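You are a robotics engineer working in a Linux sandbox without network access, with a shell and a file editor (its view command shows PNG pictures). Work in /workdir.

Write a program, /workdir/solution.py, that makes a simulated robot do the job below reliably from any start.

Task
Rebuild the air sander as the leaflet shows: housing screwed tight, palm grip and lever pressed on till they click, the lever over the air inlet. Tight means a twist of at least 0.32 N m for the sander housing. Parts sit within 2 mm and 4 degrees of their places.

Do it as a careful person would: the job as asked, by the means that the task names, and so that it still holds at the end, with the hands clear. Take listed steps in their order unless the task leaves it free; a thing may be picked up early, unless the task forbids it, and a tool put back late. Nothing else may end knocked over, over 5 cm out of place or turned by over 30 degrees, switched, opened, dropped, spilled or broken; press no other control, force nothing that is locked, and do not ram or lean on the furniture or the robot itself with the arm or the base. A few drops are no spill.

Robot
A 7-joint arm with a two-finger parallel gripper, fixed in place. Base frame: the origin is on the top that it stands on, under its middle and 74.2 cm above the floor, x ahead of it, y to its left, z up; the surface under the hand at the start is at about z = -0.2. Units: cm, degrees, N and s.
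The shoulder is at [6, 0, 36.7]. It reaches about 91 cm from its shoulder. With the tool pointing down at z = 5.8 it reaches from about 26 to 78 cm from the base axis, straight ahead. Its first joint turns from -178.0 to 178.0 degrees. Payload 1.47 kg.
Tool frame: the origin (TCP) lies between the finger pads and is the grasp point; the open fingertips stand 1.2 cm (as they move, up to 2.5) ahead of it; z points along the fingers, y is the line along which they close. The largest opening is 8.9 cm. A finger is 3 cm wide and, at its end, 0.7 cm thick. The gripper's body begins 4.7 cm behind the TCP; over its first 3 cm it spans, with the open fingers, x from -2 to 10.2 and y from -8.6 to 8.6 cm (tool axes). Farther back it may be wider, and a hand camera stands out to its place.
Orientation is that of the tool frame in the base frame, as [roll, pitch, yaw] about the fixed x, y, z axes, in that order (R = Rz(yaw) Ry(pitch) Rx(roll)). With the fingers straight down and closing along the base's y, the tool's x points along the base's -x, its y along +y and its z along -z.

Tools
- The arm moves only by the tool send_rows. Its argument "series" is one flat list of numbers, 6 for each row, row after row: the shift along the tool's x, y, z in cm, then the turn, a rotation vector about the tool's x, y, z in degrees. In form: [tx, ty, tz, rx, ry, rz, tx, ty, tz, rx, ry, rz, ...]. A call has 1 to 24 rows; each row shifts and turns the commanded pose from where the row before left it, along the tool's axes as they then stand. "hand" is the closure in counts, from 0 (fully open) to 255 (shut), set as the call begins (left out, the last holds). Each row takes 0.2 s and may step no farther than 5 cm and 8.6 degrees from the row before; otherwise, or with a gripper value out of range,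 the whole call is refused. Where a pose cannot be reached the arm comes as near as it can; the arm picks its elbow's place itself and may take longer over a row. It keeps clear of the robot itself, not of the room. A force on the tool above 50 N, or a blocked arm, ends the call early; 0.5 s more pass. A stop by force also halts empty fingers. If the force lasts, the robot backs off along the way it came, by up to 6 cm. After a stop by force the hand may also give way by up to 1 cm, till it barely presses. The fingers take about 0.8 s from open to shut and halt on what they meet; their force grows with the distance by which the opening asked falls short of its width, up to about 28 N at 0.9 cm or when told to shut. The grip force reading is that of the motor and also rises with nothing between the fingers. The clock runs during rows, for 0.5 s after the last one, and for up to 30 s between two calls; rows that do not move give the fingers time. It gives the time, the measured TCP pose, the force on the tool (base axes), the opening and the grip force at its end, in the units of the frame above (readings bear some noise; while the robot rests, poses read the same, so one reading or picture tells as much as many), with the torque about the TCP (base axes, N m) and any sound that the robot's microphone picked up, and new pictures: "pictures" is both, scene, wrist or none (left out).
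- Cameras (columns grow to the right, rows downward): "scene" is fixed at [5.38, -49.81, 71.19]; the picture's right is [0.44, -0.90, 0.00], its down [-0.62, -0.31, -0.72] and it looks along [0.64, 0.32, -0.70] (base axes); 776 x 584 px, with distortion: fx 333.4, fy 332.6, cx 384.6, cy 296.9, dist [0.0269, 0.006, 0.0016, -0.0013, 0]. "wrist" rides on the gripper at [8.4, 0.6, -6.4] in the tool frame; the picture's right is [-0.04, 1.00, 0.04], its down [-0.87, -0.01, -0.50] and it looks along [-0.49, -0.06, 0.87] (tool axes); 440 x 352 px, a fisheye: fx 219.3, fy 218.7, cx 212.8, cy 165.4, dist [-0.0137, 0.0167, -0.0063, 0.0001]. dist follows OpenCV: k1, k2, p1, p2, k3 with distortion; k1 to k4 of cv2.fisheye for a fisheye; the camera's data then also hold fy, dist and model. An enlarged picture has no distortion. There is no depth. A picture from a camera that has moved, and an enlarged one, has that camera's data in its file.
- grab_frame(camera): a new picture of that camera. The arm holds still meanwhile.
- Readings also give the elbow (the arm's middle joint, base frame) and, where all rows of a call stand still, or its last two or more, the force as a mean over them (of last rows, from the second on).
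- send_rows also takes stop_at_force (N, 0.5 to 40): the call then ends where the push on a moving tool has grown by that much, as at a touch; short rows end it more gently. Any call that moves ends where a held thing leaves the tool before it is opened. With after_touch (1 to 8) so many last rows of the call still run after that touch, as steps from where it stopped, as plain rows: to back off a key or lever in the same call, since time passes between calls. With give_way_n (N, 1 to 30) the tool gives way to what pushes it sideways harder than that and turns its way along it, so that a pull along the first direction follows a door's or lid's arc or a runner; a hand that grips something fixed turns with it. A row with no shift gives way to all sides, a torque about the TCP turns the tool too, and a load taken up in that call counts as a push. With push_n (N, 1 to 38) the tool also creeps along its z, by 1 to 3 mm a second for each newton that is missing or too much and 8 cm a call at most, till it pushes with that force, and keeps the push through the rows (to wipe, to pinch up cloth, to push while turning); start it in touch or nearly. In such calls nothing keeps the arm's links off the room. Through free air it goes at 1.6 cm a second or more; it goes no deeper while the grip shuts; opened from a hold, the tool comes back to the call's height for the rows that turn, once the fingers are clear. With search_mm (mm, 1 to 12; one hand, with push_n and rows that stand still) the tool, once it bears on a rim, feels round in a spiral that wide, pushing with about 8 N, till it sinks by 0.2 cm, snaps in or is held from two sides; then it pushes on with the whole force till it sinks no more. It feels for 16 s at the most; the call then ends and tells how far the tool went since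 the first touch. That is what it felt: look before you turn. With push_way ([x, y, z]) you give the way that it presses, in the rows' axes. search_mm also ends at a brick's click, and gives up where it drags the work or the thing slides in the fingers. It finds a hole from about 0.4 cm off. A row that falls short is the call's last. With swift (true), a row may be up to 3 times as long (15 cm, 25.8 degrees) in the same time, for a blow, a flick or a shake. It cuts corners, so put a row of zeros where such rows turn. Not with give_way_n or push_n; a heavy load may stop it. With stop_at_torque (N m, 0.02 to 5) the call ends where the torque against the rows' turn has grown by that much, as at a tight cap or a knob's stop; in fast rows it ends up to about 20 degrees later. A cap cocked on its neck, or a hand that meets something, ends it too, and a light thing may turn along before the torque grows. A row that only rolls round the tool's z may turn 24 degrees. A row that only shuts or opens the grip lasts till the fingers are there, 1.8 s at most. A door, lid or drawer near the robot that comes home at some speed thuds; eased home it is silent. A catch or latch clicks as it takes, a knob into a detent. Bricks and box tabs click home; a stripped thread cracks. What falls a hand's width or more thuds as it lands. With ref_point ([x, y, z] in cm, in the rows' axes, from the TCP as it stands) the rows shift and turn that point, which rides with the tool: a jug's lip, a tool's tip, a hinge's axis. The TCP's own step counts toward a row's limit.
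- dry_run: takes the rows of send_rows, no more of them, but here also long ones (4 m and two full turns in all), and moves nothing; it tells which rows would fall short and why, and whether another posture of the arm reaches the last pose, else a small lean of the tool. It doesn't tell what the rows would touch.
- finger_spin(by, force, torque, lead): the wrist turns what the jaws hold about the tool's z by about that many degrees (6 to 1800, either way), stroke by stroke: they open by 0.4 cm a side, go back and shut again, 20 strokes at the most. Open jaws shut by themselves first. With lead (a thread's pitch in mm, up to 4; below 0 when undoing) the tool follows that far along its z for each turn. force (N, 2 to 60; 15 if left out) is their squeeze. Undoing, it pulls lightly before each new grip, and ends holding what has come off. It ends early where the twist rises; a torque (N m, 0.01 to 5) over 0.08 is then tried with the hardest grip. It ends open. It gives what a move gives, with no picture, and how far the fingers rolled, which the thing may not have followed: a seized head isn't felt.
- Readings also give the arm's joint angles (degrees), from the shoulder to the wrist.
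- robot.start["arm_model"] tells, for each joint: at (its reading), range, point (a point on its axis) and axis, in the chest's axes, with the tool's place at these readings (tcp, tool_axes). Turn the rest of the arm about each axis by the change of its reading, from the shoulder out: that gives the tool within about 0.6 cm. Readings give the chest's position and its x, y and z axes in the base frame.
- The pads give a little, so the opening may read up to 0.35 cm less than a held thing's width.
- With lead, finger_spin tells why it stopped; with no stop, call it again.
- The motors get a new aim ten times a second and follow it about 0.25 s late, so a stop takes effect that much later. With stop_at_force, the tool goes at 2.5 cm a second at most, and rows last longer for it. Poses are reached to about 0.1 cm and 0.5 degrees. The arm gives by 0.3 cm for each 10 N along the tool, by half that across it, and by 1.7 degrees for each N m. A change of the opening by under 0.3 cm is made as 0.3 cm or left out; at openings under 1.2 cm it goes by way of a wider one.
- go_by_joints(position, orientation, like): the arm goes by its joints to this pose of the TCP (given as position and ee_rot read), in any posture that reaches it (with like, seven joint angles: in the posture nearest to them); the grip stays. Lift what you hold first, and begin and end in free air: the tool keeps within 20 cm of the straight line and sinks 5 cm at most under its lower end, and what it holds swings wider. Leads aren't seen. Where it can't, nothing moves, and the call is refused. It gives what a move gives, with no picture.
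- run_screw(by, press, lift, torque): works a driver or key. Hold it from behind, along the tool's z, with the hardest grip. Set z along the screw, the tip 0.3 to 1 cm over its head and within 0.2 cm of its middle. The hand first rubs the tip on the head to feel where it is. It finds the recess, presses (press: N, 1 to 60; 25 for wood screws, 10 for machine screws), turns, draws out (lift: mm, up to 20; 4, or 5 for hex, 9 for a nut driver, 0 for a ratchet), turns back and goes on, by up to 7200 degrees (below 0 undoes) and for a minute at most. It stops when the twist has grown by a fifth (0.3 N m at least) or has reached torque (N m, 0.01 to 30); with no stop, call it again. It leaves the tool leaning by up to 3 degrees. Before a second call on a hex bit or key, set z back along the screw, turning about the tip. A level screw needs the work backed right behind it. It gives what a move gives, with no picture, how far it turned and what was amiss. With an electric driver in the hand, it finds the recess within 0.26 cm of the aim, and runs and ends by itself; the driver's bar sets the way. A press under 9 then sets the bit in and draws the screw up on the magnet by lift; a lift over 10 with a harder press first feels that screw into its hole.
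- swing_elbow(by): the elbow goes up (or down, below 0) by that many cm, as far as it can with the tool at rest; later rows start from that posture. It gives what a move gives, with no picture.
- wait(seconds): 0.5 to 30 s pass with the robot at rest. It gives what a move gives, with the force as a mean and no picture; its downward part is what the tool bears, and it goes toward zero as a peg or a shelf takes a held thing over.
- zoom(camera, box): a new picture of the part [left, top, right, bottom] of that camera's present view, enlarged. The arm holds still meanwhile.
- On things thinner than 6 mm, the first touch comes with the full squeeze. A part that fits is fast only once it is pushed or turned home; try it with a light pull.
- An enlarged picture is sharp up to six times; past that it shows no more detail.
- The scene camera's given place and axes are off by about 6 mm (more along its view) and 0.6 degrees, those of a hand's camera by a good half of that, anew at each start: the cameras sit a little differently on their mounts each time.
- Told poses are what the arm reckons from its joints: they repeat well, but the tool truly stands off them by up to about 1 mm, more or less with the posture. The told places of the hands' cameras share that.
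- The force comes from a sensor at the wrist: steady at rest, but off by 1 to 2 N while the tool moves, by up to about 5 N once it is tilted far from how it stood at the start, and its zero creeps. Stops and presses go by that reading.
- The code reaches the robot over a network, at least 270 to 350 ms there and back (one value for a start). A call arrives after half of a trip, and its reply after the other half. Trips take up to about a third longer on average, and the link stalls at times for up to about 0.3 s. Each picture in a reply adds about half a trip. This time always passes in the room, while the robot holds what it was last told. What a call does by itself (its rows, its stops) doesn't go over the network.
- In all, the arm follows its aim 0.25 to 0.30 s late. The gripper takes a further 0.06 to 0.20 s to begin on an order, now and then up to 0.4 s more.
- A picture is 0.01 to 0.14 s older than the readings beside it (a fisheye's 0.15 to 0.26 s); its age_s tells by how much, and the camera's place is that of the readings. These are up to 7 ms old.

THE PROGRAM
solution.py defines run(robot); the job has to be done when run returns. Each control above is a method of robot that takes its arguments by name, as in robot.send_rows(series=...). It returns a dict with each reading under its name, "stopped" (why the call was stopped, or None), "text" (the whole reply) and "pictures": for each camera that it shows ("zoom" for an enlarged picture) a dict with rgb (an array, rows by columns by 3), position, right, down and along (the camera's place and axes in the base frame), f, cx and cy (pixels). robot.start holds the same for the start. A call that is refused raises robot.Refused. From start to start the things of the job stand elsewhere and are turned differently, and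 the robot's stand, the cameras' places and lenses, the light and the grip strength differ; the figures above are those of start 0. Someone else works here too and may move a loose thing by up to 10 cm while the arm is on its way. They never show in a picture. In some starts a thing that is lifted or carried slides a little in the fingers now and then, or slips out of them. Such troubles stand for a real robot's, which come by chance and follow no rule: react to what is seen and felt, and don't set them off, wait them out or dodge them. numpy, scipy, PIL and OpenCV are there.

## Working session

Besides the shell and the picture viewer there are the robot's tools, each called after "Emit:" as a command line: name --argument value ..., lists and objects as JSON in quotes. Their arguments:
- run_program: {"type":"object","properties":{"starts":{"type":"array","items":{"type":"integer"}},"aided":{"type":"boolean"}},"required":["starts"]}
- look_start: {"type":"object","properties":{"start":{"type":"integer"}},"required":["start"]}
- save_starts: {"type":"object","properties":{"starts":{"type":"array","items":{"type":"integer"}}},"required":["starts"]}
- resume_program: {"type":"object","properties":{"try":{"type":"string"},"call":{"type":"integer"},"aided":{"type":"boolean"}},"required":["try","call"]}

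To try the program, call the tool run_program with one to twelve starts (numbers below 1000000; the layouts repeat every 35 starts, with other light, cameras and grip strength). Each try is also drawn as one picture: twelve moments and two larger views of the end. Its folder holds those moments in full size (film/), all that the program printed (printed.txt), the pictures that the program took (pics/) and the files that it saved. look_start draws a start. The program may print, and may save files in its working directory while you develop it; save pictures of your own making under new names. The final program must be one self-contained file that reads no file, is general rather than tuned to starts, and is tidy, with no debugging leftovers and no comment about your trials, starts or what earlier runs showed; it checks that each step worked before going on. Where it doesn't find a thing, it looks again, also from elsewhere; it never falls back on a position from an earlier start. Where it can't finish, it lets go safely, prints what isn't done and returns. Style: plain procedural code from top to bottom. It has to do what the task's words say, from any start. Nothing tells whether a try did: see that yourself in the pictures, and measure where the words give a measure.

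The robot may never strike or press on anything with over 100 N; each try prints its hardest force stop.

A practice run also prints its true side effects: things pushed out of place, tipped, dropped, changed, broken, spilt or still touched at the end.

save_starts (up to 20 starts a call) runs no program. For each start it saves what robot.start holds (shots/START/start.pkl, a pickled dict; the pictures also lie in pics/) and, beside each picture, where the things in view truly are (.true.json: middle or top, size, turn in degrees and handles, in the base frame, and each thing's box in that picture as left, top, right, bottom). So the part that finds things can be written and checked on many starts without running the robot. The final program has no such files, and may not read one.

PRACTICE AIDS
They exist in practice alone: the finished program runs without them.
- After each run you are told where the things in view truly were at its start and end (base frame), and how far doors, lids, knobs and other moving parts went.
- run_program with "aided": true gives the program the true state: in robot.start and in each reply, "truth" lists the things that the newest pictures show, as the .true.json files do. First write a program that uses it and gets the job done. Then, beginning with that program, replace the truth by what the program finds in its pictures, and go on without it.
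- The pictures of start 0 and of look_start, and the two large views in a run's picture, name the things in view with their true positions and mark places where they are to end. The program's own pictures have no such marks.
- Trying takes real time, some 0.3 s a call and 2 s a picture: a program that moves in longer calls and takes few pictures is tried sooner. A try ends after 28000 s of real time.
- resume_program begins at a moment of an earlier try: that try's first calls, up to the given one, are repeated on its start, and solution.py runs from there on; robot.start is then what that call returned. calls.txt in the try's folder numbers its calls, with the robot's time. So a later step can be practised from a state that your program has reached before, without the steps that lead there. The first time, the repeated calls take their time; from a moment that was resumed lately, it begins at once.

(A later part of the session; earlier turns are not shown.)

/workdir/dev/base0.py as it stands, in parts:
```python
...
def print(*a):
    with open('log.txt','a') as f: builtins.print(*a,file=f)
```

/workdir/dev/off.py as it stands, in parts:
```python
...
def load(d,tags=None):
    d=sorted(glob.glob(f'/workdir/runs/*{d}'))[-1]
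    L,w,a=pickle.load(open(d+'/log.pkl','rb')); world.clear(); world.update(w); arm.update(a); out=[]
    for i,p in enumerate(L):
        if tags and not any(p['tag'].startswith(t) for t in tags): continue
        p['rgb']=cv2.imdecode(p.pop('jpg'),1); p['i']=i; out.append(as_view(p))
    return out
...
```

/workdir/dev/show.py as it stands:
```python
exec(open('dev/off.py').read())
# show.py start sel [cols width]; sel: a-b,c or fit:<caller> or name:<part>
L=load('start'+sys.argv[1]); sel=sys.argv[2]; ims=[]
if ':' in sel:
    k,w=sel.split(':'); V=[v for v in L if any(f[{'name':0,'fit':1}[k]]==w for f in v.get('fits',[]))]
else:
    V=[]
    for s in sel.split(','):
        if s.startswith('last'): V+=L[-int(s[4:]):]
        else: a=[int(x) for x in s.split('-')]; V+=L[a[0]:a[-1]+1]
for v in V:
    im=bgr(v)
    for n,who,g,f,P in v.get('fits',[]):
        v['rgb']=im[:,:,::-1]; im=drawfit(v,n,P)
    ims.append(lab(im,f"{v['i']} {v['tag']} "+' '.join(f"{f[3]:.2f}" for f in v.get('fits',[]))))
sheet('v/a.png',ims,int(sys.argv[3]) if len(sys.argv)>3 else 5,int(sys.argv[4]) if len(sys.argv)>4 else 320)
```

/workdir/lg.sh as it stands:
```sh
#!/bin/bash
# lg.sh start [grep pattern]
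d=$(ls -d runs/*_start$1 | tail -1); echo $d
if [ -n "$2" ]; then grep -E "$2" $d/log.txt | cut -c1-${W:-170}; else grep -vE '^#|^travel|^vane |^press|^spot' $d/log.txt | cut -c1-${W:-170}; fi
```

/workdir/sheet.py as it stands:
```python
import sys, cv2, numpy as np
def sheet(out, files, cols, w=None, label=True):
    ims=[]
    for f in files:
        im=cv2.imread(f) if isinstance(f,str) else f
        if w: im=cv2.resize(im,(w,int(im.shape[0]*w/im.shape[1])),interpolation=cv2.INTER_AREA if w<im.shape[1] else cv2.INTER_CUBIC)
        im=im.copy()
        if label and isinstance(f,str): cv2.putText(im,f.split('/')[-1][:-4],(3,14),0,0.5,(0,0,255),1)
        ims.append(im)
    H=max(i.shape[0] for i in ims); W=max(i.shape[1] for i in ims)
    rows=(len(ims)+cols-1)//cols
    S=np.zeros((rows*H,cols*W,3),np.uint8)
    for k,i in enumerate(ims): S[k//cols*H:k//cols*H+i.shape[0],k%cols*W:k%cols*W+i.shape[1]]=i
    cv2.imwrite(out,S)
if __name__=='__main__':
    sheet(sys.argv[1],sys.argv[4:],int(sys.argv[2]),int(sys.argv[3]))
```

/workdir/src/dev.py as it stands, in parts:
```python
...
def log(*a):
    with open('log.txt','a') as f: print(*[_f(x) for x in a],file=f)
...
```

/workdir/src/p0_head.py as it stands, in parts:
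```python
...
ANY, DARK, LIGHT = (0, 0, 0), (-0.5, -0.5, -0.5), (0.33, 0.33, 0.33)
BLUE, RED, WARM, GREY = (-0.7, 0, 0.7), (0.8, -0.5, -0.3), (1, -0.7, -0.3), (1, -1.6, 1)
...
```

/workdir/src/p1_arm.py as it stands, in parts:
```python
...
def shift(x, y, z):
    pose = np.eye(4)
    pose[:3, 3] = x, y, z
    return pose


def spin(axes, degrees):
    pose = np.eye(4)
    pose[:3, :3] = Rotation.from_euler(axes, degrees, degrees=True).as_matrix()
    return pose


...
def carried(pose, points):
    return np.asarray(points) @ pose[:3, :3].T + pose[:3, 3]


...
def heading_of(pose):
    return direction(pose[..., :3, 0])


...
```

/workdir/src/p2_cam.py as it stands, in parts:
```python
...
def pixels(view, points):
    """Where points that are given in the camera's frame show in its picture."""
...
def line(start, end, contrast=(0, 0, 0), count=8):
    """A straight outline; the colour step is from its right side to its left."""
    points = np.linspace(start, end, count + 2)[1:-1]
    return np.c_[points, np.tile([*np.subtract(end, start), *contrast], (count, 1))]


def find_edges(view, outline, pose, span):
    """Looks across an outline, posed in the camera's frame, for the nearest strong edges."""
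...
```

View /workdir/v/a.png

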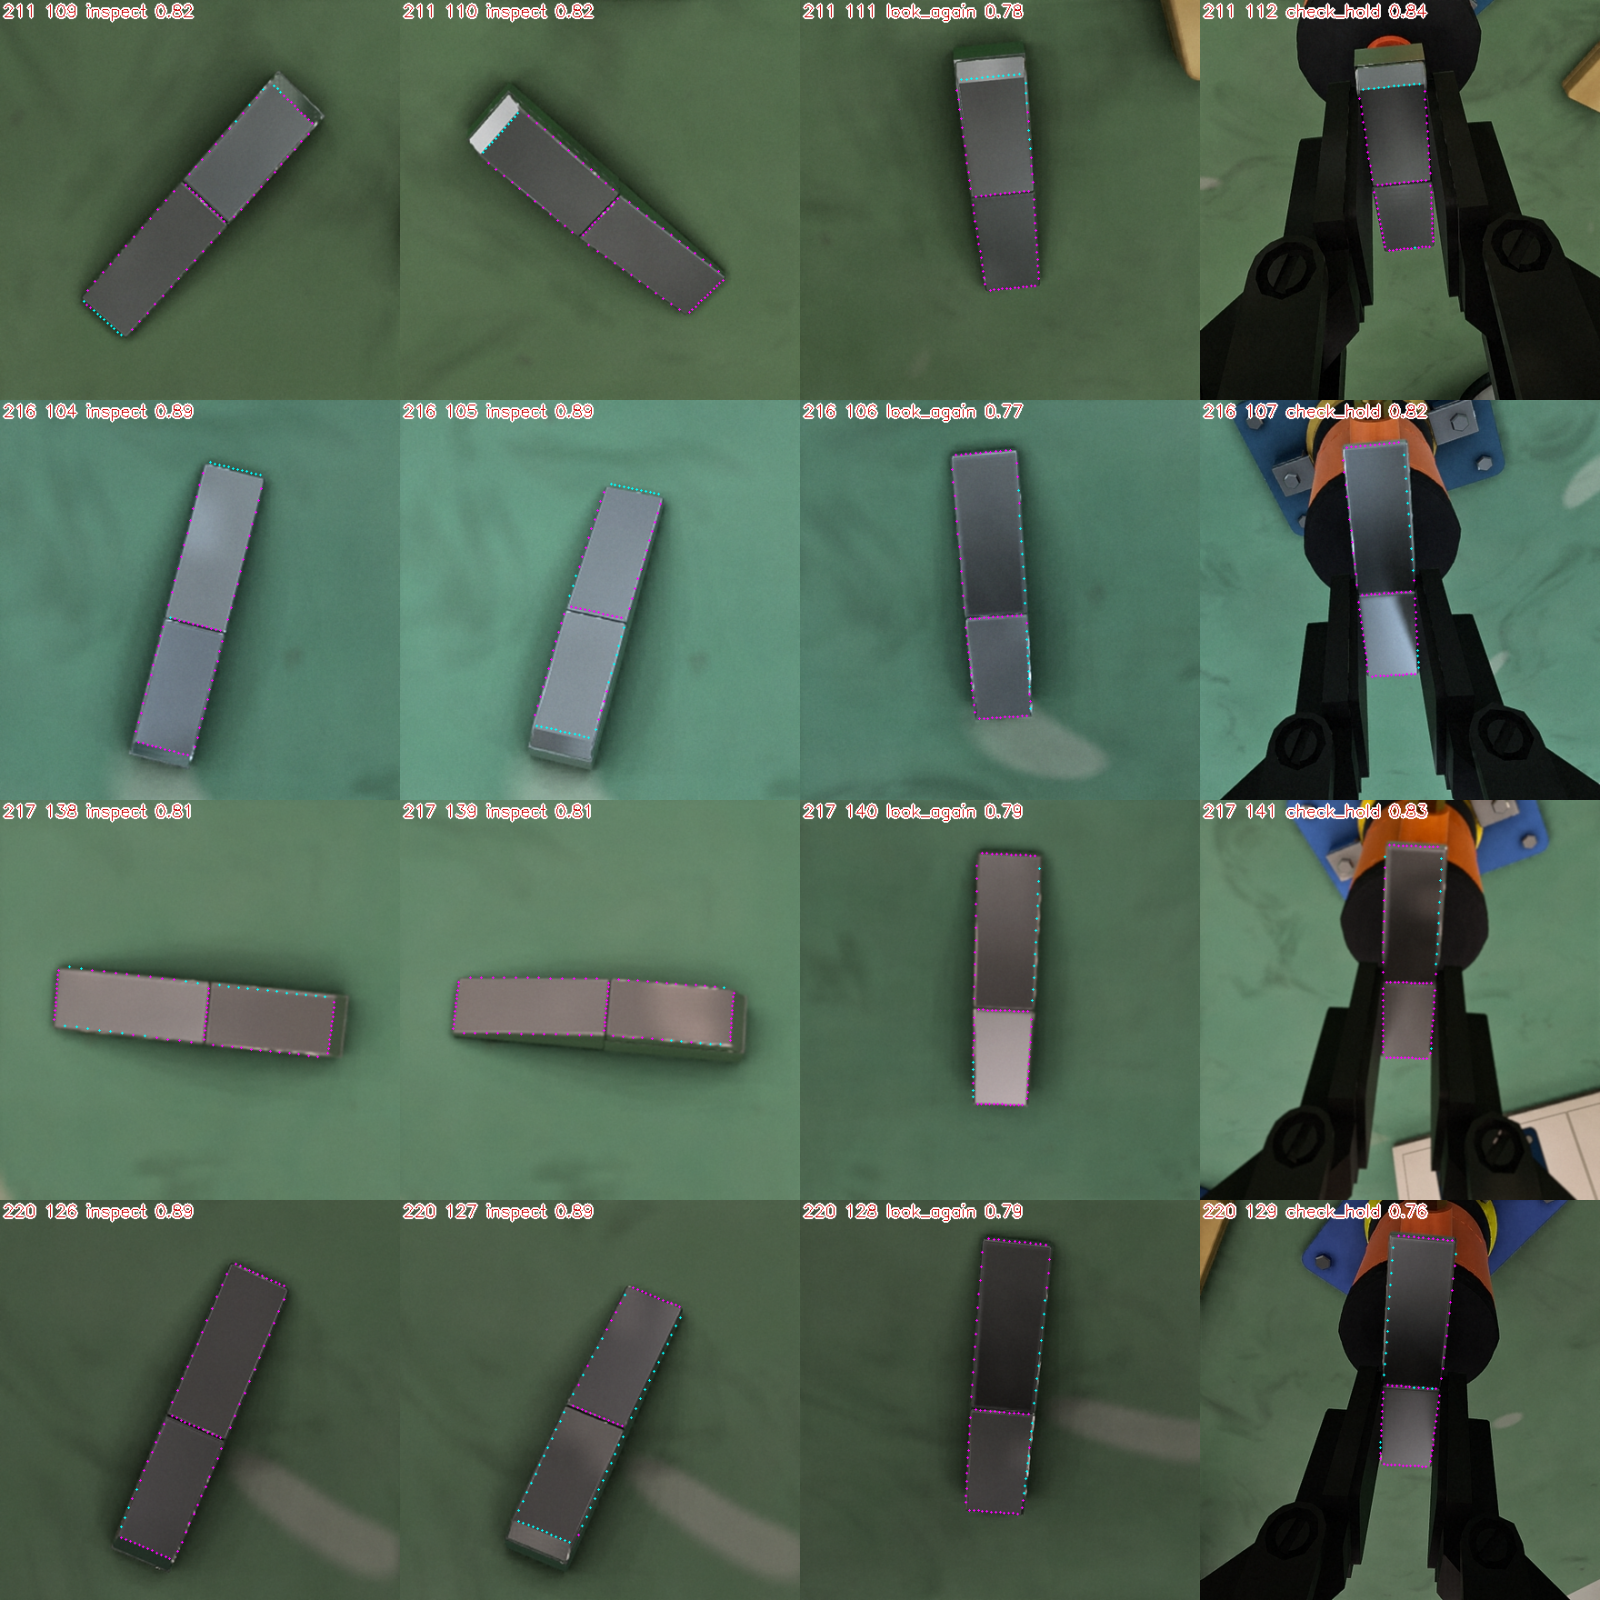

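```bash
cd /workdir && cat > dev/t22.py <<'E'
exec(open('dev/off.py').read())
import os
G=[]
for d in sorted(glob.glob('runs/02[5-9]_*')+glob.glob('runs/03*')):
    L=load(os.path.basename(d),['lever'])
    V=[v for v in L if any(f[0]=='lever' for f in v.get('fits',[]))]
    cur=None
    for v in V:
        n,who,g,f,P=v['fits'][0]
        v['eye']=v['told']@v['mount']
        if who=='inspect' and (cur is None or cur['closed']):
            cur=dict(views=[],closed=False,P=shift(*P[:2,3],v['table'])@spin('z',heading_of(P)),s=v['scale'],d=d[5:],hand=False); G.append(cur)
        if who in('inspect','look_again'): cur['views'].append(v)
        if who=='look_again': cur['closed']=True
        if who=='check_hold': G.append(dict(views=[v],P=g,s=v['scale'],d=d[5:],hand=True))
def model(m):
    a,s1,s2,e,he,w,w2,h2=m; h=.97
    return [line((a,-w,h),(s1,-w,h),GREY,12),line((s1,w,h),(a,w,h),GREY,12),line((s2,-w,h2),(e,-w2,he),GREY,12),line((e,w2,he),(s2,w,h2),GREY,12),
      line((e,-w2,he),(e,w2,he),GREY,12),line((a,w,h),(a,-w,h),ANY,12),line((s1,-w,h),(s1,w,h),LIGHT,12),line((s2,w,h2),(s2,-w,h2),LIGHT,12)]
m=np.array([-3.19,-.23,-.17,3.52,.2,.71,.71,.97])
X=np.zeros((len(G),3)); NV=sum(len(g['views']) for g in G)
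def pose(g,x,v,o): return inv(v['eye'])@shift(o[0],o[1],0)@g['P']@shift(x[0],x[1],0)@spin('z',x[2])@np.diag([g['s']]*3+[1])
z=np.r_[m,X.ravel(),np.zeros(2*NV)]
def un(z): return z[:8],z[8:8+3*len(G)].reshape(-1,3),z[8+3*len(G):].reshape(-1,2)
VV=[(i,g,v) for i,g in enumerate(G) for v in g['views']]
for span in (8,5,3,2,2):
    m,X,O=un(z); o=np.vstack(model(m))
    E=[find_edges(v,o,pose(g,X[i],v,O[k]),span) for k,(i,g,v) in enumerate(VV)]
    def res(z,raw=0):
        m,X,O=un(z); o=np.vstack(model(m))
        r=np.array([((pixels(v,carried(pose(g,X[i],v,O[k]),o[:,:3]))-E[k][0])*E[k][1]).sum(1)*E[k][2] for k,(i,g,v) in enumerate(VV)])
        return r if raw else np.r_[r.ravel(),O.ravel()/.02]
    z=least_squares(res,z,loss='soft_l1',f_scale=.7,x_scale='jac',max_nfev=8).x
    print(span,z[:8],np.abs(res(z,1)).mean())
m,X,O=un(z); r=res(z,1)
for k,(i,g,v) in enumerate(VV): print(g['d'],v['i'],v['fits'][0][1][:5],X[i].round(2),O[k].round(2),np.median(r[k].reshape(8,12),1).round(1))
E
python3 dev/t22.py
```

```text
8 [-3.175 -0.217 -0.178  3.504  0.15   0.72   0.72   0.982] 0.9121435691000438
5 [-3.172 -0.216 -0.178  3.501  0.162  0.722  0.721  0.988] 0.7031462062064197
3 [-1.239  1.712  1.755  5.425  0.198  0.723  0.72   1.003] 0.5927504185177519
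2 [-1.94   1.01   1.058  4.724  0.199  0.724  0.719  0.988] 0.5154991063161036
2 [-1.94   1.01   1.058  4.724  0.199  0.724  0.719  0.987] 0.4993403884859418
027_start211 109 inspe [-1.34  0.01  0.01] [-0.01 -0.  ] [-0.2 -0.1  0.4  0.4 -0.1  0.1  0.1  0.1]
027_start211 110 inspe [-1.34  0.01  0.01] [-0.   -0.01] [-0.2 -0.3  0.2  0.4 -0.6  0.3  0.3 -0.4]
027_start211 111 look_ [-1.34  0.01  0.01] [0.01 0.02] [-0.1 -0.1  1.2  0.8 -0.5  0.9  0.7 -0.8]
027_start211 112 check [-1.81  0.04 -0.37] [ 0. -0.] [ 0.3  0.   0.1  0.1  0.  -0.5  0.   0. ]
027_start213 100 inspe [-1.24  0.01 -0.05] [ 0.   -0.01] [-0.3 -0.3 -0.1 -0.   0.   0.2  0.1  0.1]
027_start213 101 inspe [-1.24  0.01 -0.05] [-0.01  0.01] [-0.  -0.2  0.9  1.   0.1  0.7  0.4 -0.1]
027_start213 102 look_ [-1.24  0.01 -0.05] [ 0.01 -0.  ] [-0.7 -0.6 -0.4 -0.4 -0.3 -0.4  0.  -0. ]
027_start213 104 inspe [-1.27 -0.    0.16] [ 0. -0.] [-0.3 -0.2 -0.  -0.2  0.2  0.3  0.1  0.1]
027_start213 105 inspe [-1.27 -0.    0.16] [-0.05  0.02] [-0.  -0.1  1.   0.5  0.2  0.6  0.1  0. ]
027_start213 106 look_ [-1.27 -0.    0.16] [ 0.02 -0.01] [-0.  -0.3 -0.3 -0.1 -0.1 -0.3  0.   0.2]
027_start213 107 check [-1.24  0.01  0.27] [-0.  0.] [ 1.8  1.1 -0.6 -0.7  0.5  0.3 -1.   0. ]
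027_start216 104 inspe [-1.32 -0.   -0.13] [0.   0.01] [-0.3 -0.2  0.3  0.2  0.3 -0.1  0.1  0.3]
027_start216 105 inspe [-1.32 -0.   -0.13] [-0.02 -0.01] [ 0.1  0.1  0.6  0.6 -0.5  0.2  0.4 -0.4]
027_start216 106 look_ [-1.32 -0.   -0.13] [0.02 0.  ] [-0.8 -0.3 -0.4 -0.3  0.1 -0.4 -0.6  0. ]
027_start216 107 check [-1.26  0.01  0.16] [ 0.   -0.07] [ 1.8  1.7 -0.7 -0.6  0.1 -0.  -0.9 -0.1]
027_start217 129 inspe [-1.3   0.01 -0.24] [0.03 0.02] [-0.4 -0.2  0.1 -0.1 -0.6 -0.5  0.2  0.2]
027_start217 130 inspe [-1.3   0.01 -0.24] [-0.01 -0.04] [-0.  -0.1  0.6  0.5 -0.2  0.6  0.6 -0.1]
027_start217 131 look_ [-1.3   0.01 -0.24] [-0.01  0.  ] [-0.7 -0.8 -0.2 -0.2 -0.5 -0.6  0.   0. ]
027_start217 133 inspe [-1.25  0.04  0.52] [ 0. -0.] [-0.5 -0.8 -0.1  0.1  0.1 -0.2  0.3  0.6]
027_start217 134 inspe [-1.25  0.04  0.52] [-0.01 -0.03] [-0.8 -0.6 -0.  -0.2 -0.  -0.3  0.2  0.6]
027_start217 135 look_ [-1.25  0.04  0.52] [0.01 0.04] [ 0.6  1.6 -1.3 -0.7 -0.3 -0.9 -0.   0.4]
027_start217 136 check [-1.22 -0.01  0.29] [ 0. -0.] [ 1.1  1.2 -1.2 -0.9  0.1 -1.2 -1.4  0. ]
027_start217 138 inspe [-1.24  0.04  0.49] [ 0.01 -0.  ] [-0.7 -0.8 -0.1  0.   0.1 -0.2  0.3  0.6]
027_start217 139 inspe [-1.24  0.04  0.49] [-0.01 -0.02] [-0.6 -0.8 -0.1 -0.1  0.2 -0.1  0.2  0.6]
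027_start217 140 look_ [-1.24  0.04  0.49] [-0.    0.04] [ 0.5  0.  -1.4 -0.5  0.  -0.5 -0.3  0.5]
027_start217 141 check [-1.21 -0.03  0.23] [ 0. -0.] [ 1.3  1.2 -1.1 -0.9  0.6 -0.  -1.8  0. ]
027_start220 116 inspe [-1.34  0.01 -0.26] [ 0.   -0.01] [-0.1  0.   0.5  0.2  0.3  0.1 -0.   0.2]
027_start220 117 inspe [-1.34  0.01 -0.26] [-0.08 -0.  ] [ 0.4  0.5  0.7  0.8  0.7  1.   0.1 -0.2]
027_start220 118 look_ [-1.34  0.01 -0.26] [0.03 0.03] [-0.4 -0.6 -0.5 -0.3 -0.2 -1.1 -0.2  0.1]
027_start220 119 check [-1.27  0.03 -0.14] [0.   0.01] [ 1.3  1.5 -0.9 -0.6 -0.5 -1.7 -0.7  0. ]
027_start220 121 inspe [-1.34  0.01 -0.13] [ 0. -0.] [-0.3 -0.3  0.6  0.3  0.5  0.1 -0.1  0.2]
027_start220 122 inspe [-1.34  0.01 -0.13] [-0.06 -0.02] [ 0.6  0.4  1.   1.3  0.6  1.2  0.1 -0.2]
027_start220 123 look_ [-1.34  0.01 -0.13] [0.05 0.05] [-0.6 -0.4 -0.4 -0.4  0.1 -1.2 -0.4  0.8]
027_start220 124 check [-1.28  0.08 -0.42] [-0. -0.] [ 1.2  0.  -0.2 -0.1 -0.2  0.1  1.  -0.8]
027_start220 126 inspe [-1.34  0.03 -0.18] [-0.   -0.03] [-0.4 -0.1  0.5  0.2  0.2 -0.  -0.   0.2]
027_start220 127 inspe [-1.34  0.03 -0.18] [-0.05 -0.  ] [ 0.5  0.4  1.3  0.9  0.7  1.4  0.3 -0.3]
027_start220 128 look_ [-1.34  0.03 -0.18] [0.09 0.04] [-0.3 -0.4 -0.5 -0.3  0.1 -0.7 -0.7  0.6]
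027_start220 129 check [-1.31  0.05 -0.23] [-0. -0.] [ 1.5  1.8 -0.4 -0.7 -0.   0.5 -1.7 -1.2]
```

```bash
cd /workdir && for s in 211 213 216 217 220; do ./lg.sh $s '^insert lever' | sed 's/insert lever //' | tr '\n' ' '; echo; done; W=200 ./lg.sh 220 . | awk '/in hand lever/{c++} c==3' | head -50
```

```text
runs/027_start211 10.701 (0, 0) 10.749 (0.08, 0) 10.712 (-0.08, 0) 10.721 (0, 0.07) 10.731 (0, -0.07) 10.731 (0.16, 0) 10.646 (-0.16, 0) 
runs/027_start213 10.807 (0, 0) 10.863 (0.08, 0) 10.826 (-0.08, 0) 10.844 (0, 0.07) 10.460 (0, -0.07) 
runs/027_start216 10.804 (0, 0) 10.851 (0.08, 0) 10.737 (-0.08, 0) 10.813 (0, 0.07) 10.775 (0, -0.07) 10.870 (0.16, 0) 10.424 (-0.16, 0) 
runs/027_start217 10.773 (0, 0) 10.773 (0.08, 0) 10.783 (-0.08, 0) 10.783 (0, 0.07) 10.783 (0, -0.07) 10.773 (0.16, 0) 10.744 (-0.16, 0) 10.764 (0.09, 0.09) 10.744 (0.09, -0.09) 10.744 (-0.09, 0.09) 10.734 (-0.09, -0.09) 10.777 (0, 0) 10.768 (0.08, 0) 10.670 (-0.08, 0) 
runs/027_start220 10.804 (0, 0) 10.850 (0.08, 0) 10.786 (-0.08, 0) 10.850 (0, 0.07) 10.822 (0, -0.07) 10.831 (0.16, 0) 10.703 (-0.16, 0) 10.850 (0.09, 0.09) 10.831 (0.09, -0.09) 10.786 (-0.09, 0.09) 10.758 (-0.09, -0.09) 10.830 (0, 0) 10.839 (0.08, 0) 10.803 (-0.08, 0) 10.848 (0, 0.07) 10.839 (0, -0.07) 10.839 (0.16, 0) 10.775 (-0.16, 0) 10.820 (0.09, 0.09) 10.830 (0.09, -0.09) 10.821 (-0.09, 0.09) 10.748 (-0.09, -0.09) 10.814 (0, 0) 10.832 (0.08, 0) 10.741 (-0.08, 0) 10.823 (0, 0.07) 10.832 (0, -0.07) 10.823 (0.16, 0) 10.384 (-0.16, 0) 
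in hand lever 0.759 d [-1.2 -0.4  1.9] axis [1.1 1.1] TRUE err [-0.9 -0.3 -0.5] yaw -1 tilt 0
#894 1438.2 send [38.81, 42.93, 15.94] F [-0.5, 0.2, 0.0] Tz 0.020 w 1.640 {'stop_at_force': 5} 
#895 1439.3 send [38.81, 42.95, 15.52] F [-0.5, 0.3, 0.1] Tz 0.010 w 1.640 {'stop_at_force': 5} 
#896 1440.3 send [38.84, 42.99, 15.04] F [-0.5, 0.3, 0.1] Tz 0.010 w 1.640 {'stop_at_force': 5} 
lined up [-0.145 -0.136  0.026]
#897 1442.2 send [38.84, 42.97, 14.62] F [-1.0, -0.2, 0.4] Tz 0.020 w 1.640 {'stop_at_force': 4} stopped in row 5: TOUCH
insert lever 10.814 (0, 0)
#898 1443.5 send [38.83, 42.98, 16.37] F [-0.7, 0.3, 0.0] Tz 0.010 w 1.640  
#899 1444.7 send [38.88, 43.04, 15.94] F [-0.7, 0.2, -0.2] Tz 0.020 w 1.640 {'stop_at_force': 5} 
#900 1446.5 send [38.9, 43.06, 15.61] F [-0.4, 0.4, 0.0] Tz 0.020 w 1.640 {'stop_at_force': 5} 
#901 1447.7 send [38.82, 43.12, 15.0] F [-0.5, 0.3, 0.0] Tz 0.020 w 1.640 {'stop_at_force': 5} 
lined up [ 0.138 -0.64   0.426]
#902 1449.5 send [38.84, 43.15, 14.64] F [-0.5, 0.3, 0.5] Tz 0.020 w 1.640 {'stop_at_force': 4} stopped in row 4: TOUCH
insert lever 10.832 (0.08, 0)
#903 1450.7 send [38.81, 43.1, 16.33] F [-0.5, 0.3, -0.1] Tz 0.010 w 1.640  
#904 1451.8 send [38.86, 42.85, 15.99] F [-0.5, 0.4, 0.0] Tz 0.010 w 1.640 {'stop_at_force': 5} 
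#905 1452.8 send [38.76, 42.94, 15.46] F [-0.5, 0.5, 0.0] Tz 0.000 w 1.640 {'stop_at_force': 5} 
#906 1453.8 send [38.86, 42.87, 15.04] F [-0.5, 0.3, -0.1] Tz 0.010 w 1.640 {'stop_at_force': 5} 
lined up [-0.429  0.268  0.026]
#907 1455.7 send [38.83, 42.88, 14.54] F [-0.8, 0.3, 0.4] Tz 0.020 w 1.640 {'stop_at_force': 4} stopped in row 5: TOUCH
insert lever 10.741 (-0.08, 0)
#908 1457.0 send [38.85, 42.87, 16.36] F [-0.4, 0.5, -0.2] Tz 0.010 w 1.640  
#909 1458.0 send [38.89, 42.98, 15.9] F [-0.5, 0.5, 0.1] Tz 0.020 w 1.640 {'stop_at_force': 5} 
#910 1459.0 send [38.9, 42.96, 15.49] F [-0.5, 0.4, 0.1] Tz 0.010 w 1.640 {'stop_at_force': 5} 
#911 1460.1 send [38.91, 43.02, 15.09] F [-0.5, 0.2, 0.0] Tz 0.010 w 1.640 {'stop_at_force': 5} 
lined up [-0.149 -0.509 -0.474]
#912 1462.0 send [38.93, 43.01, 14.63] F [-0.5, 0.2, 0.6] Tz 0.010 w 1.640 {'stop_at_force': 4} stopped in row 5: TOUCH
insert lever 10.823 (0, 0.07)
#913 1463.2 send [38.89, 42.99, 16.4] F [-0.5, 0.5, -0.2] Tz 0.010 w 1.640  
#914 1464.3 send [38.77, 42.95, 15.85] F [-0.7, 0.3, 0.0] Tz 0.010 w 1.640 {'stop_at_force': 5} 
#915 1465.3 send [38.75, 42.94, 15.54] F [-0.5, 0.4, 0.0] Tz 0.020 w 1.640 {'stop_at_force': 5} 
#916 1466.3 send [38.72, 43.04, 15.01] F [-0.5, 0.3, -0.1] Tz 0.010 w 1.640 {'stop_at_force': 5} 
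lined up [ 0.358 -0.563  0.326]
#917 1468.0 send [38.77, 43.04, 14.64] F [-0.7, 0.3, 0.6] Tz 0.010 w 1.640 {'stop_at_force': 4} stopped in row 4: TOUCH
insert lever 10.832 (0, -0.07)
#918 1469.3 send [38.77, 43.0, 16.3] F [-0.8, 0.4, -0.3] Tz 0.020 w 1.640  
#919 1470.3 send [38.85, 43.14, 15.98] F [-0.4, 0.4, 0.1] Tz 0.010 w 1.640 {'stop_at_force': 5} 
#920 1471.4 send [38.84, 43.16, 15.44] F [-0.6, 0.3, 0.2] Tz 0.020 w 1.640 {'stop_at_force': 5} 
#921 1472.4 send [38.86, 43.18, 15.12] F [-0.9, 0.3, -0.3] Tz 0.010 w 1.640 {'stop_at_force': 5} 
lined up [-0.178 -0.445 -0.774]
#922 1474.3 send [38.86, 43.17, 14.63] F [-0.7, 0.4, 0.6] Tz 0.020 w 1.640 {'stop_at_force': 4} stopped in row 5: TOUCH
insert lever 10.823 (0.16, 0)
#923 1475.5 send [38.83, 43.16, 16.32] F [-0.7, 0.4, -0.1] Tz 0.010 w 1.640  
#924 1476.8 send [38.79, 42.76, 16.01] F [-0.6, 0.5, -0.1] Tz 0.010 w 1.640 {'stop_at_force': 5} 
#925 1478.0 send [38.82, 42.89, 15.4] F [-0.6, 0.4, 0.1] Tz 0.020 w 1.640 {'stop_at_force': 5} 
#926 1479.0 send [38.78, 42.79, 15.11] F [-0.6, 0.4, 0.1] Tz 0.020 w 1.640 {'stop_at_force': 5} 
lined up [ 0.287  0.273 -0.674]
#927 1480.9 send [38.76, 42.83, 14.2] F [-0.3, 0.9, -0.3] Tz 0.030 w 1.640 {'stop_at_force': 4} 
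#928 1482.2 send [38.81, 42.85, 14.15] F [-0.9, 0.6, 0.2] Tz 0.030 w 1.640 {'stop_at_force': 3} stopped in row 1: TOUCH
insert lever 10.384 (-0.16, 0)
```

```bash
cd /workdir && cat > solution.py <<'E'
def run(robot):
    def show(r): print(r['position'],r['ft_force'],r['width'],' | '.join(l for l in r['text'].split('\n') if l.split(':')[0] not in ('time_s','position','ee_rot','ft_force','torque','width','finger_force','joint angles','elbow','chest position','chest axes')),r['time_s'])
    show(robot.start)
    show(robot.send_rows(series=[0]*12,push_n=8,search_mm=4))
    show(robot.wait(seconds=0.5))
E
grep -n "insert lever" -B1 runs/027_start217/log.txt | head -3
```

```text
1167-#822 1413.5 send [36.89, 37.17, 13.97] F [-0.5, 0.5, 1.0] Tz -0.020 w 1.510 {'stop_at_force': 4} stopped in row 4: TOUCH
1168:insert lever 10.773 (0, 0)
--
```

Emit:
resume_program --try "027_start220" --call 897

```text
start 220: the program ran to its end; ended at 1451 s after 2 calls; force stops 0; side effects: sander lever is still touched; picture: runs/028_start220/film.png
truly, at the start (base frame, cm): large bearing middle [39.2, 57.3, 0.3], turned -28.0 degrees; lower end plate middle [44.6, 69.2, 0.6], turned -168.0 degrees; slotted rotor middle [26.5, 18.5, 0.8], turned 126.0 degrees; motor cylinder middle [66.4, 54.9, 0.8], turned -154.0 degrees; upper end plate middle [49.7, 36.7, 0.5], turned -83.0 degrees; small bearing middle [22.8, 24.3, 0.3], turned 150.0 degrees; sander housing middle [68.4, 37.4, 2.1], turned -70.0 degrees; palm grip middle [48.5, 50.9, 0.5], turned -174.0 degrees; throttle lever middle [47.7, 57.7, 0.4], turned 14.0 degrees; leaflet middle [15.4, 54.9, 13.1], turned 49.0 degrees; vane holder middle [21.4, 38.8, 0.4], turned 58.0 degrees; tool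 oil bottle middle [-22.6, 31.2, 9.7], turned 13.0 degrees
truly, at the end (base frame, cm): sander housing middle [39.0, 44.6, 7.7], turned 86.0 degrees; palm grip middle [38.9, 42.8, 10.5], turned -124.0 degrees; throttle lever middle [39.0, 44.5, 11.9], turned 84.0 degrees; vane holder middle [21.4, 38.8, 0.4], turned 58.0 degrees; leaflet middle [15.4, 54.9, 13.1], turned 49.0 degrees
[38.84, 42.99, 14.62] [-1.0, -0.2, 0.4] 1.64 joints allow a turn about the tool's z of: [240.0, -180.0] | stopped in row 5: the force on the tool changed by as much as was asked; the commanded pose now lies on the row's line, as far along as the tool got 1442.2
[38.78, 42.89, 14.18] [-0.7, -0.1, 2.0] 1.64 mean force: [-1.16, -1.7, 7.69] | joints allow a turn about the tool's z of: [240.0, -180.0] | the tool went since the first touch: [-0.08, -0.09, -0.45] | stopped in row 2: it sank and bears again, or is held from two sides; the commanded pose is now the measured one 1450.0
[38.78, 42.89, 14.18] [-1.0, -0.3, 1.5] 1.64 mean force: [-0.93, -0.19, 1.67] 1451.2
```

```bash
cd /workdir && cat > dev/stat.py <<'E'
import sys,glob,re,numpy as np
np.set_printoptions(suppress=True,precision=1,linewidth=200)
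from collections import defaultdict
D=defaultdict(list)
for pat in sys.argv[1:]:
  for f in glob.glob(f'/workdir/runs/{pat}_*/log.txt'):
    for l in open(f):
        m=re.match(r'in hand ([a-z ]+) ([\d.]+) d \[(.*?)\] axis \[(.*?)\]',l)
        if m: D['hand',m[1]].append([100*float(m[2]),*map(float,m[3].split()),*map(float,m[4].split())])
        m=re.match(r'inspect ([a-z ]+) (-?[\d.]+) \[(.*?)\] ([\d.]+)',l)
        if m: D['insp',m[1]].append([100*float(m[2]),10*float(m[3].split()[2]),float(m[4])])
        m=re.match(r'again ([a-z ]+) (-?[\d.]+) \[(.*?)\]',l)
        if m: D['agai',m[1]].append([100*float(m[2]),10*np.linalg.norm([*map(float,m[3].split())])])
        m=re.match(r'spot ([a-z ]+) ([\d.]+)',l)
        if m: D['spot',m[1]].append([100*float(m[2])])
for k in sorted(D):
    a=np.array(D[k]); print(k[0],k[1].ljust(13),len(a),'med',np.median(a,0),'min',a.min(0),'max',a.max(0))
E
python3 dev/stat.py 026 027; cat dev/t16.py
```

```text
agai cylinder      16 med [72.9  0.7] min [0. 0.] max [89.6  1.8]
agai housing       6 med [64.2  0.5] min [59.7  0.3] max [69.8  1.6]
agai large bearing 11 med [100.    0.3] min [99.4  0. ] max [100.    0.8]
agai lever         10 med [77.8  0.4] min [56.   0.1] max [82.1  1. ]
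agai lower plate   13 med [96.9  0.6] min [3.1 0.2] max [99.   1.4]
agai palm grip     7 med [81.2  0.4] min [68.7  0.1] max [85.   0.9]
agai rotor         11 med [83.8  0.4] min [79.2  0.1] max [90.   0.8]
agai small bearing 11 med [100.    0.4] min [100.    0.1] max [100.    0.6]
agai upper plate   10 med [89.7  0.5] min [72.5  0.2] max [98.7  1.4]
agai vane          49 med [98.6  0.7] min [41.7  0.1] max [100.    1.9]
hand cylinder      13 med [66.6 -0.9  0.1  0.3  0.8 -0.1] min [20.6 -2.8 -1.5 -8.5  0.  -0.7] max [77.4 11.6  0.9  1.5  6.6  2.9]
hand housing       1 med [ 64.7 -11.6   0.3   3.2   5.3  -0.1] min [ 64.7 -11.6   0.3   3.2   5.3  -0.1] max [ 64.7 -11.6   0.3   3.2   5.3  -0.1]
hand large bearing 10 med [99.8  0.1 -0.   0.  -0.1  0. ] min [95.4 -0.4 -0.6 -0.4 -0.3 -0.2] max [99.9  0.6  0.6  0.3  0.3  0.2]
hand lever         8 med [81.8 -1.2 -0.1  1.9  1.2  0. ] min [75.9 -2.9 -0.9  1.   0.2 -0.3] max [83.9 -0.1  0.3  2.7  2.3  1.1]
hand lower plate   10 med [83.2 -0.2 -0.1  0.2  0.8  0.1] min [69.6 -1.2 -0.5 -0.2  0.3 -0.3] max [90.6  0.3  0.3  1.4  1.2  0.3]
hand palm grip     5 med [84.4 -0.1  0.1  0.7 -2.  -0.1] min [78.  -0.9 -0.9  0.1 -2.1 -0.3] max [85.4  0.4  0.2  1.1 -1.9  0.1]
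hand rotor         10 med [78.9 -0.1  0.  -0.1 -0.6  0.2] min [68.8 -0.5 -0.6 -0.6 -1.  -0.4] max [84.8  0.6  0.2  0.7 -0.2  0.6]
hand small bearing 9 med [99.8 -0.1  0.3  0.3 -0.1  0. ] min [82.8 -1.1 -0.1 -0.8 -0.3 -0.3] max [99.9  0.2  0.7  1.   0.2  0.2]
hand upper plate   9 med [92.9  0.2 -0.1 -0.4  0.9  0. ] min [72.1 -0.2 -0.7 -1.7  0.2 -0.2] max [95.4  1.3  1.1  0.2  1.5  0.3]
hand vane          9 med [ 0.   0.   0.   0.  -0.1  0. ] min [ 0.   0.  -0.1 -0.5 -3.3 -0.1] max [83.9  0.7  0.4  0.1  0.2  0.2]
insp cylinder      16 med [82.4 -0.1  0.5] min [50.2 -2.3  0.2] max [90.9  4.3  1.4]
insp holder        59 med [98.1  0.7  1.2] min [62.8 -0.8  0. ] max [100.    5.6  11.5]
insp housing       6 med [78.3  1.1  0.4] min [77.   0.   0.1] max [80.7  1.7  0.5]
insp large bearing 11 med [99.8  0.3  0.2] min [99.7  0.   0. ] max [100.    1.2   0.3]
insp lever         10 med [86.3  0.1  1.5] min [81.  -1.1  0.9] max [90.2  4.1  4.8]
insp lower plate   13 med [90.1 -0.   0.4] min [65.1 -0.1  0.1] max [97.7  0.1  1.7]
insp palm grip     7 med [72.   1.8  0.5] min [68.1  1.3  0.3] max [74.2  2.9  0.9]
insp rotor         11 med [94.   1.1  0.2] min [86.7  0.1  0.1] max [95.7  1.7  0.5]
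insp small bearing 11 med [99.8 -0.   0.2] min [99.7 -0.1  0. ] max [100.    0.    0.3]
insp upper plate   10 med [85.6  1.3  0.2] min [81.3  0.1  0.1] max [91.   2.   0.5]
spot cylinder      16 med [85.8] min [66.7] max [90.8]
spot holder        59 med [77.6] min [56.] max [98.1]
spot housing       24 med [76.6] min [55.2] max [92.3]
spot large bearing 11 med [93.2] min [79.4] max [96.6]
spot lever         10 med [79.3] min [73.9] max [89.1]
spot lower plate   13 med [96.] min [67.6] max [97.8]
spot palm grip     7 med [90.7] min [89.3] max [91.9]
spot rotor         11 med [78.2] min [65.] max [83.1]
spot small bearing 11 med [86.8] min [69.5] max [96.3]
spot upper plate   10 med [97.1] min [92.8] max [97.7]
exec(open('dev/off.py').read())
ANY=(0,0,0);DARK=(-.5,-.5,-.5);BLUE=(-.7,0,.7);RED=(.8,-.5,-.3);GOLD=(1,-.7,-.3);GREY=(1,-1.6,1);LIGHT=(.5,.5,.5)
neg=lambda c:tuple(-np.array(c))
M={'large bearing':[(1.0,.844,BLUE,0,360),(.69,.844,neg(BLUE),0,360)],
'small bearing':[(.81,.844,RED,0,360),(.69,.844,neg(RED),0,360)],
'lower end plate':[(.51,1.2,DARK,0,360),(2.32,1.46,GREY,0,360)],
'upper end plate':[(2.32,1.2,GOLD,70,290),(.53,.62,neg(GOLD),0,360),(1.1,1.2,ANY,-70,70),(2.32,0,DARK,-60,60)],
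'palm grip':[(2.69,1.2,DARK,80,280),(.79,1.2,ANY,0,360),(2.69,0,DARK,-60,60)],
'slotted rotor':[(1.527,1.82,DARK,80,280),(.5,1.82,DARK,0,360),(1.527,0,DARK,-60,60)],
'motor cylinder':[(2.09,1.86,GREY,0,360)]}
D={n:[] for n in M}
for d in [140,144,152,154,157,159,166,167,170,171]:
    for v in load(f'start{d}',['near']):
        n=v['tag'][5:]; t=[t for t in v['truth'] if t['name']==n]
        if n in M and t: v['E']=eye(v); v['s']=world['scale']; v['c']=np.r_[t[0]['centre'][:2],world['table']]; D[n].append(v)
ims=[]
for n,m in M.items():
    m=[list(c) for c in m]; V=D[n]; X=[v['c'][:2].copy() for v in V]
    def ol(v,m):
        a=direction(v['E'][:3,3]-v['c']); return np.vstack([circle(r,h,c,(a+a0,a+a1)) for r,h,c,a0,a1 in m])
    ps=lambda x,v: inv(v['E'])@shift(*x,v['c'][2])@np.diag([v['s']]*3+[1])
    for it in range(3):
        F=[]
        for i,v in enumerate(V): X[i],f=fit_edges([v],[ol(v,m)],ps,X[i],(12,6,3),1); F.append(f)
        Ed=[find_edges(v,ol(v,m),ps(x,v),6 if it==0 else 3) for v,x in zip(V,X)]
        def mm(p): return [[p[2*i],p[2*i+1] if i else c[1],*c[2:]] for i,c in enumerate(m)]
        k=2*len(m)
        def res(p): return np.concatenate([((pixels(v,carried(ps(p[k+2*i:k+2*i+2],v),ol(v,mm(p))[:,:3]))-e[0])*e[1]).sum(1)*e[2] for i,(v,e) in enumerate(zip(V,Ed))])
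        p=least_squares(res,np.r_[np.ravel([c[:2] for c in m]),np.ravel(X)],loss='cauchy').x; m=mm(p); X=list(p[k:].reshape(-1,2))
    print(n,np.array([c[:2] for c in m]).ravel(),'found',np.mean(F,0).reshape(len(m),-1).mean(1),'err',np.round([norm(x-v['c'][:2]) for x,v in zip(X,V)],2))
    for i in (0,-1): ims.append(draw(V[i],carried(ps(X[i],V[i]),ol(V[i],m)[:,:3]),ok=F[i]))
sheet('v/a.png',ims,5,330)
```

```bash
cd /workdir && W=150 ./lg.sh 210 '^(inspect|again|in hand) (cyl|lower)|^EV'; python3 dev/show.py 210 name:cylinder 5 320
```

```text
runs/027_start210
inspect lower plate 0.901 [57.438 -1.206 -0.006] 0.492 TRUE err [0.4 1.  1.4] yaw -36 tilt 0
again lower plate 0.987 [ 0.031 -0.035  0.   ] 0.264
EV nogrip
inspect lower plate 0.915 [61.271 -5.562  0.007] 0.149 TRUE err [-0.3  1.4  1.5] yaw -34 tilt 0
again lower plate 0.953 [ 0.063 -0.048  0.   ] 0.559
in hand lower plate 0.853 d [ 0.2 -0.1  0.2] axis [1.2 0.1] TRUE err [0.5 0.6 0.8] yaw -29 tilt 0
inspect cylinder 0.750 [23.95   4.671 -0.001] 0.533 TRUE err [0.6 0.8 1.4] yaw 5 tilt 0
again cylinder 0.667 [ 0.159  0.091 -0.   ] 0.004
inspect cylinder 0.502 [34.616  4.357  0.   ] 0.357 TRUE err [ 0.2 -0.4  1.4] yaw -105 tilt 0
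again cylinder 0.490 [0.019 0.056 0.   ] 0.002
in hand cylinder 0.240 d [-0.   0.1 -0.9] axis [ 1.9 -0.7] TRUE err [1.  0.3 2.6] yaw -57 tilt 0
EV aside
inspect cylinder 0.598 [34.827  4.366  0.43 ] 0.600 TRUE err [ 1.2 -0.3  5.7] yaw -23 tilt 0
again cylinder 0.708 [ 0.039  0.075 -0.   ] 0.006
in hand cylinder 0.206 d [11.6 -1.4 -8.5] axis [ 0.  -0.1] TRUE err [12.6 -2.9  9.8] yaw 27 tilt 0
EV aside
inspect cylinder 0.534 [34.791  4.378  0.001] 0.243 TRUE err [ 0.9 -0.2  1.4] yaw -101 tilt 0
again cylinder 0.531 [ 0.039  0.039 -0.   ] 0.003
in hand cylinder 0.290 d [-2.8 -1.5  0.3] axis [6.6 2.9] TRUE err [-0.4  1.6  1. ] yaw -102 tilt 0
EV aside
inspect cylinder 0.648 [34.759  4.472 -0.005] 0.329 TRUE err [ 0.5 -0.2  1.3] yaw -10 tilt 0
again cylinder 0.708 [ 0.065  0.044 -0.   ] 0.004
in hand cylinder 0.730 d [-0.2 -0.2  0.1] axis [ 0.8 -0.5] TRUE err [1.  0.8 0.9] yaw 24 tilt 0
```

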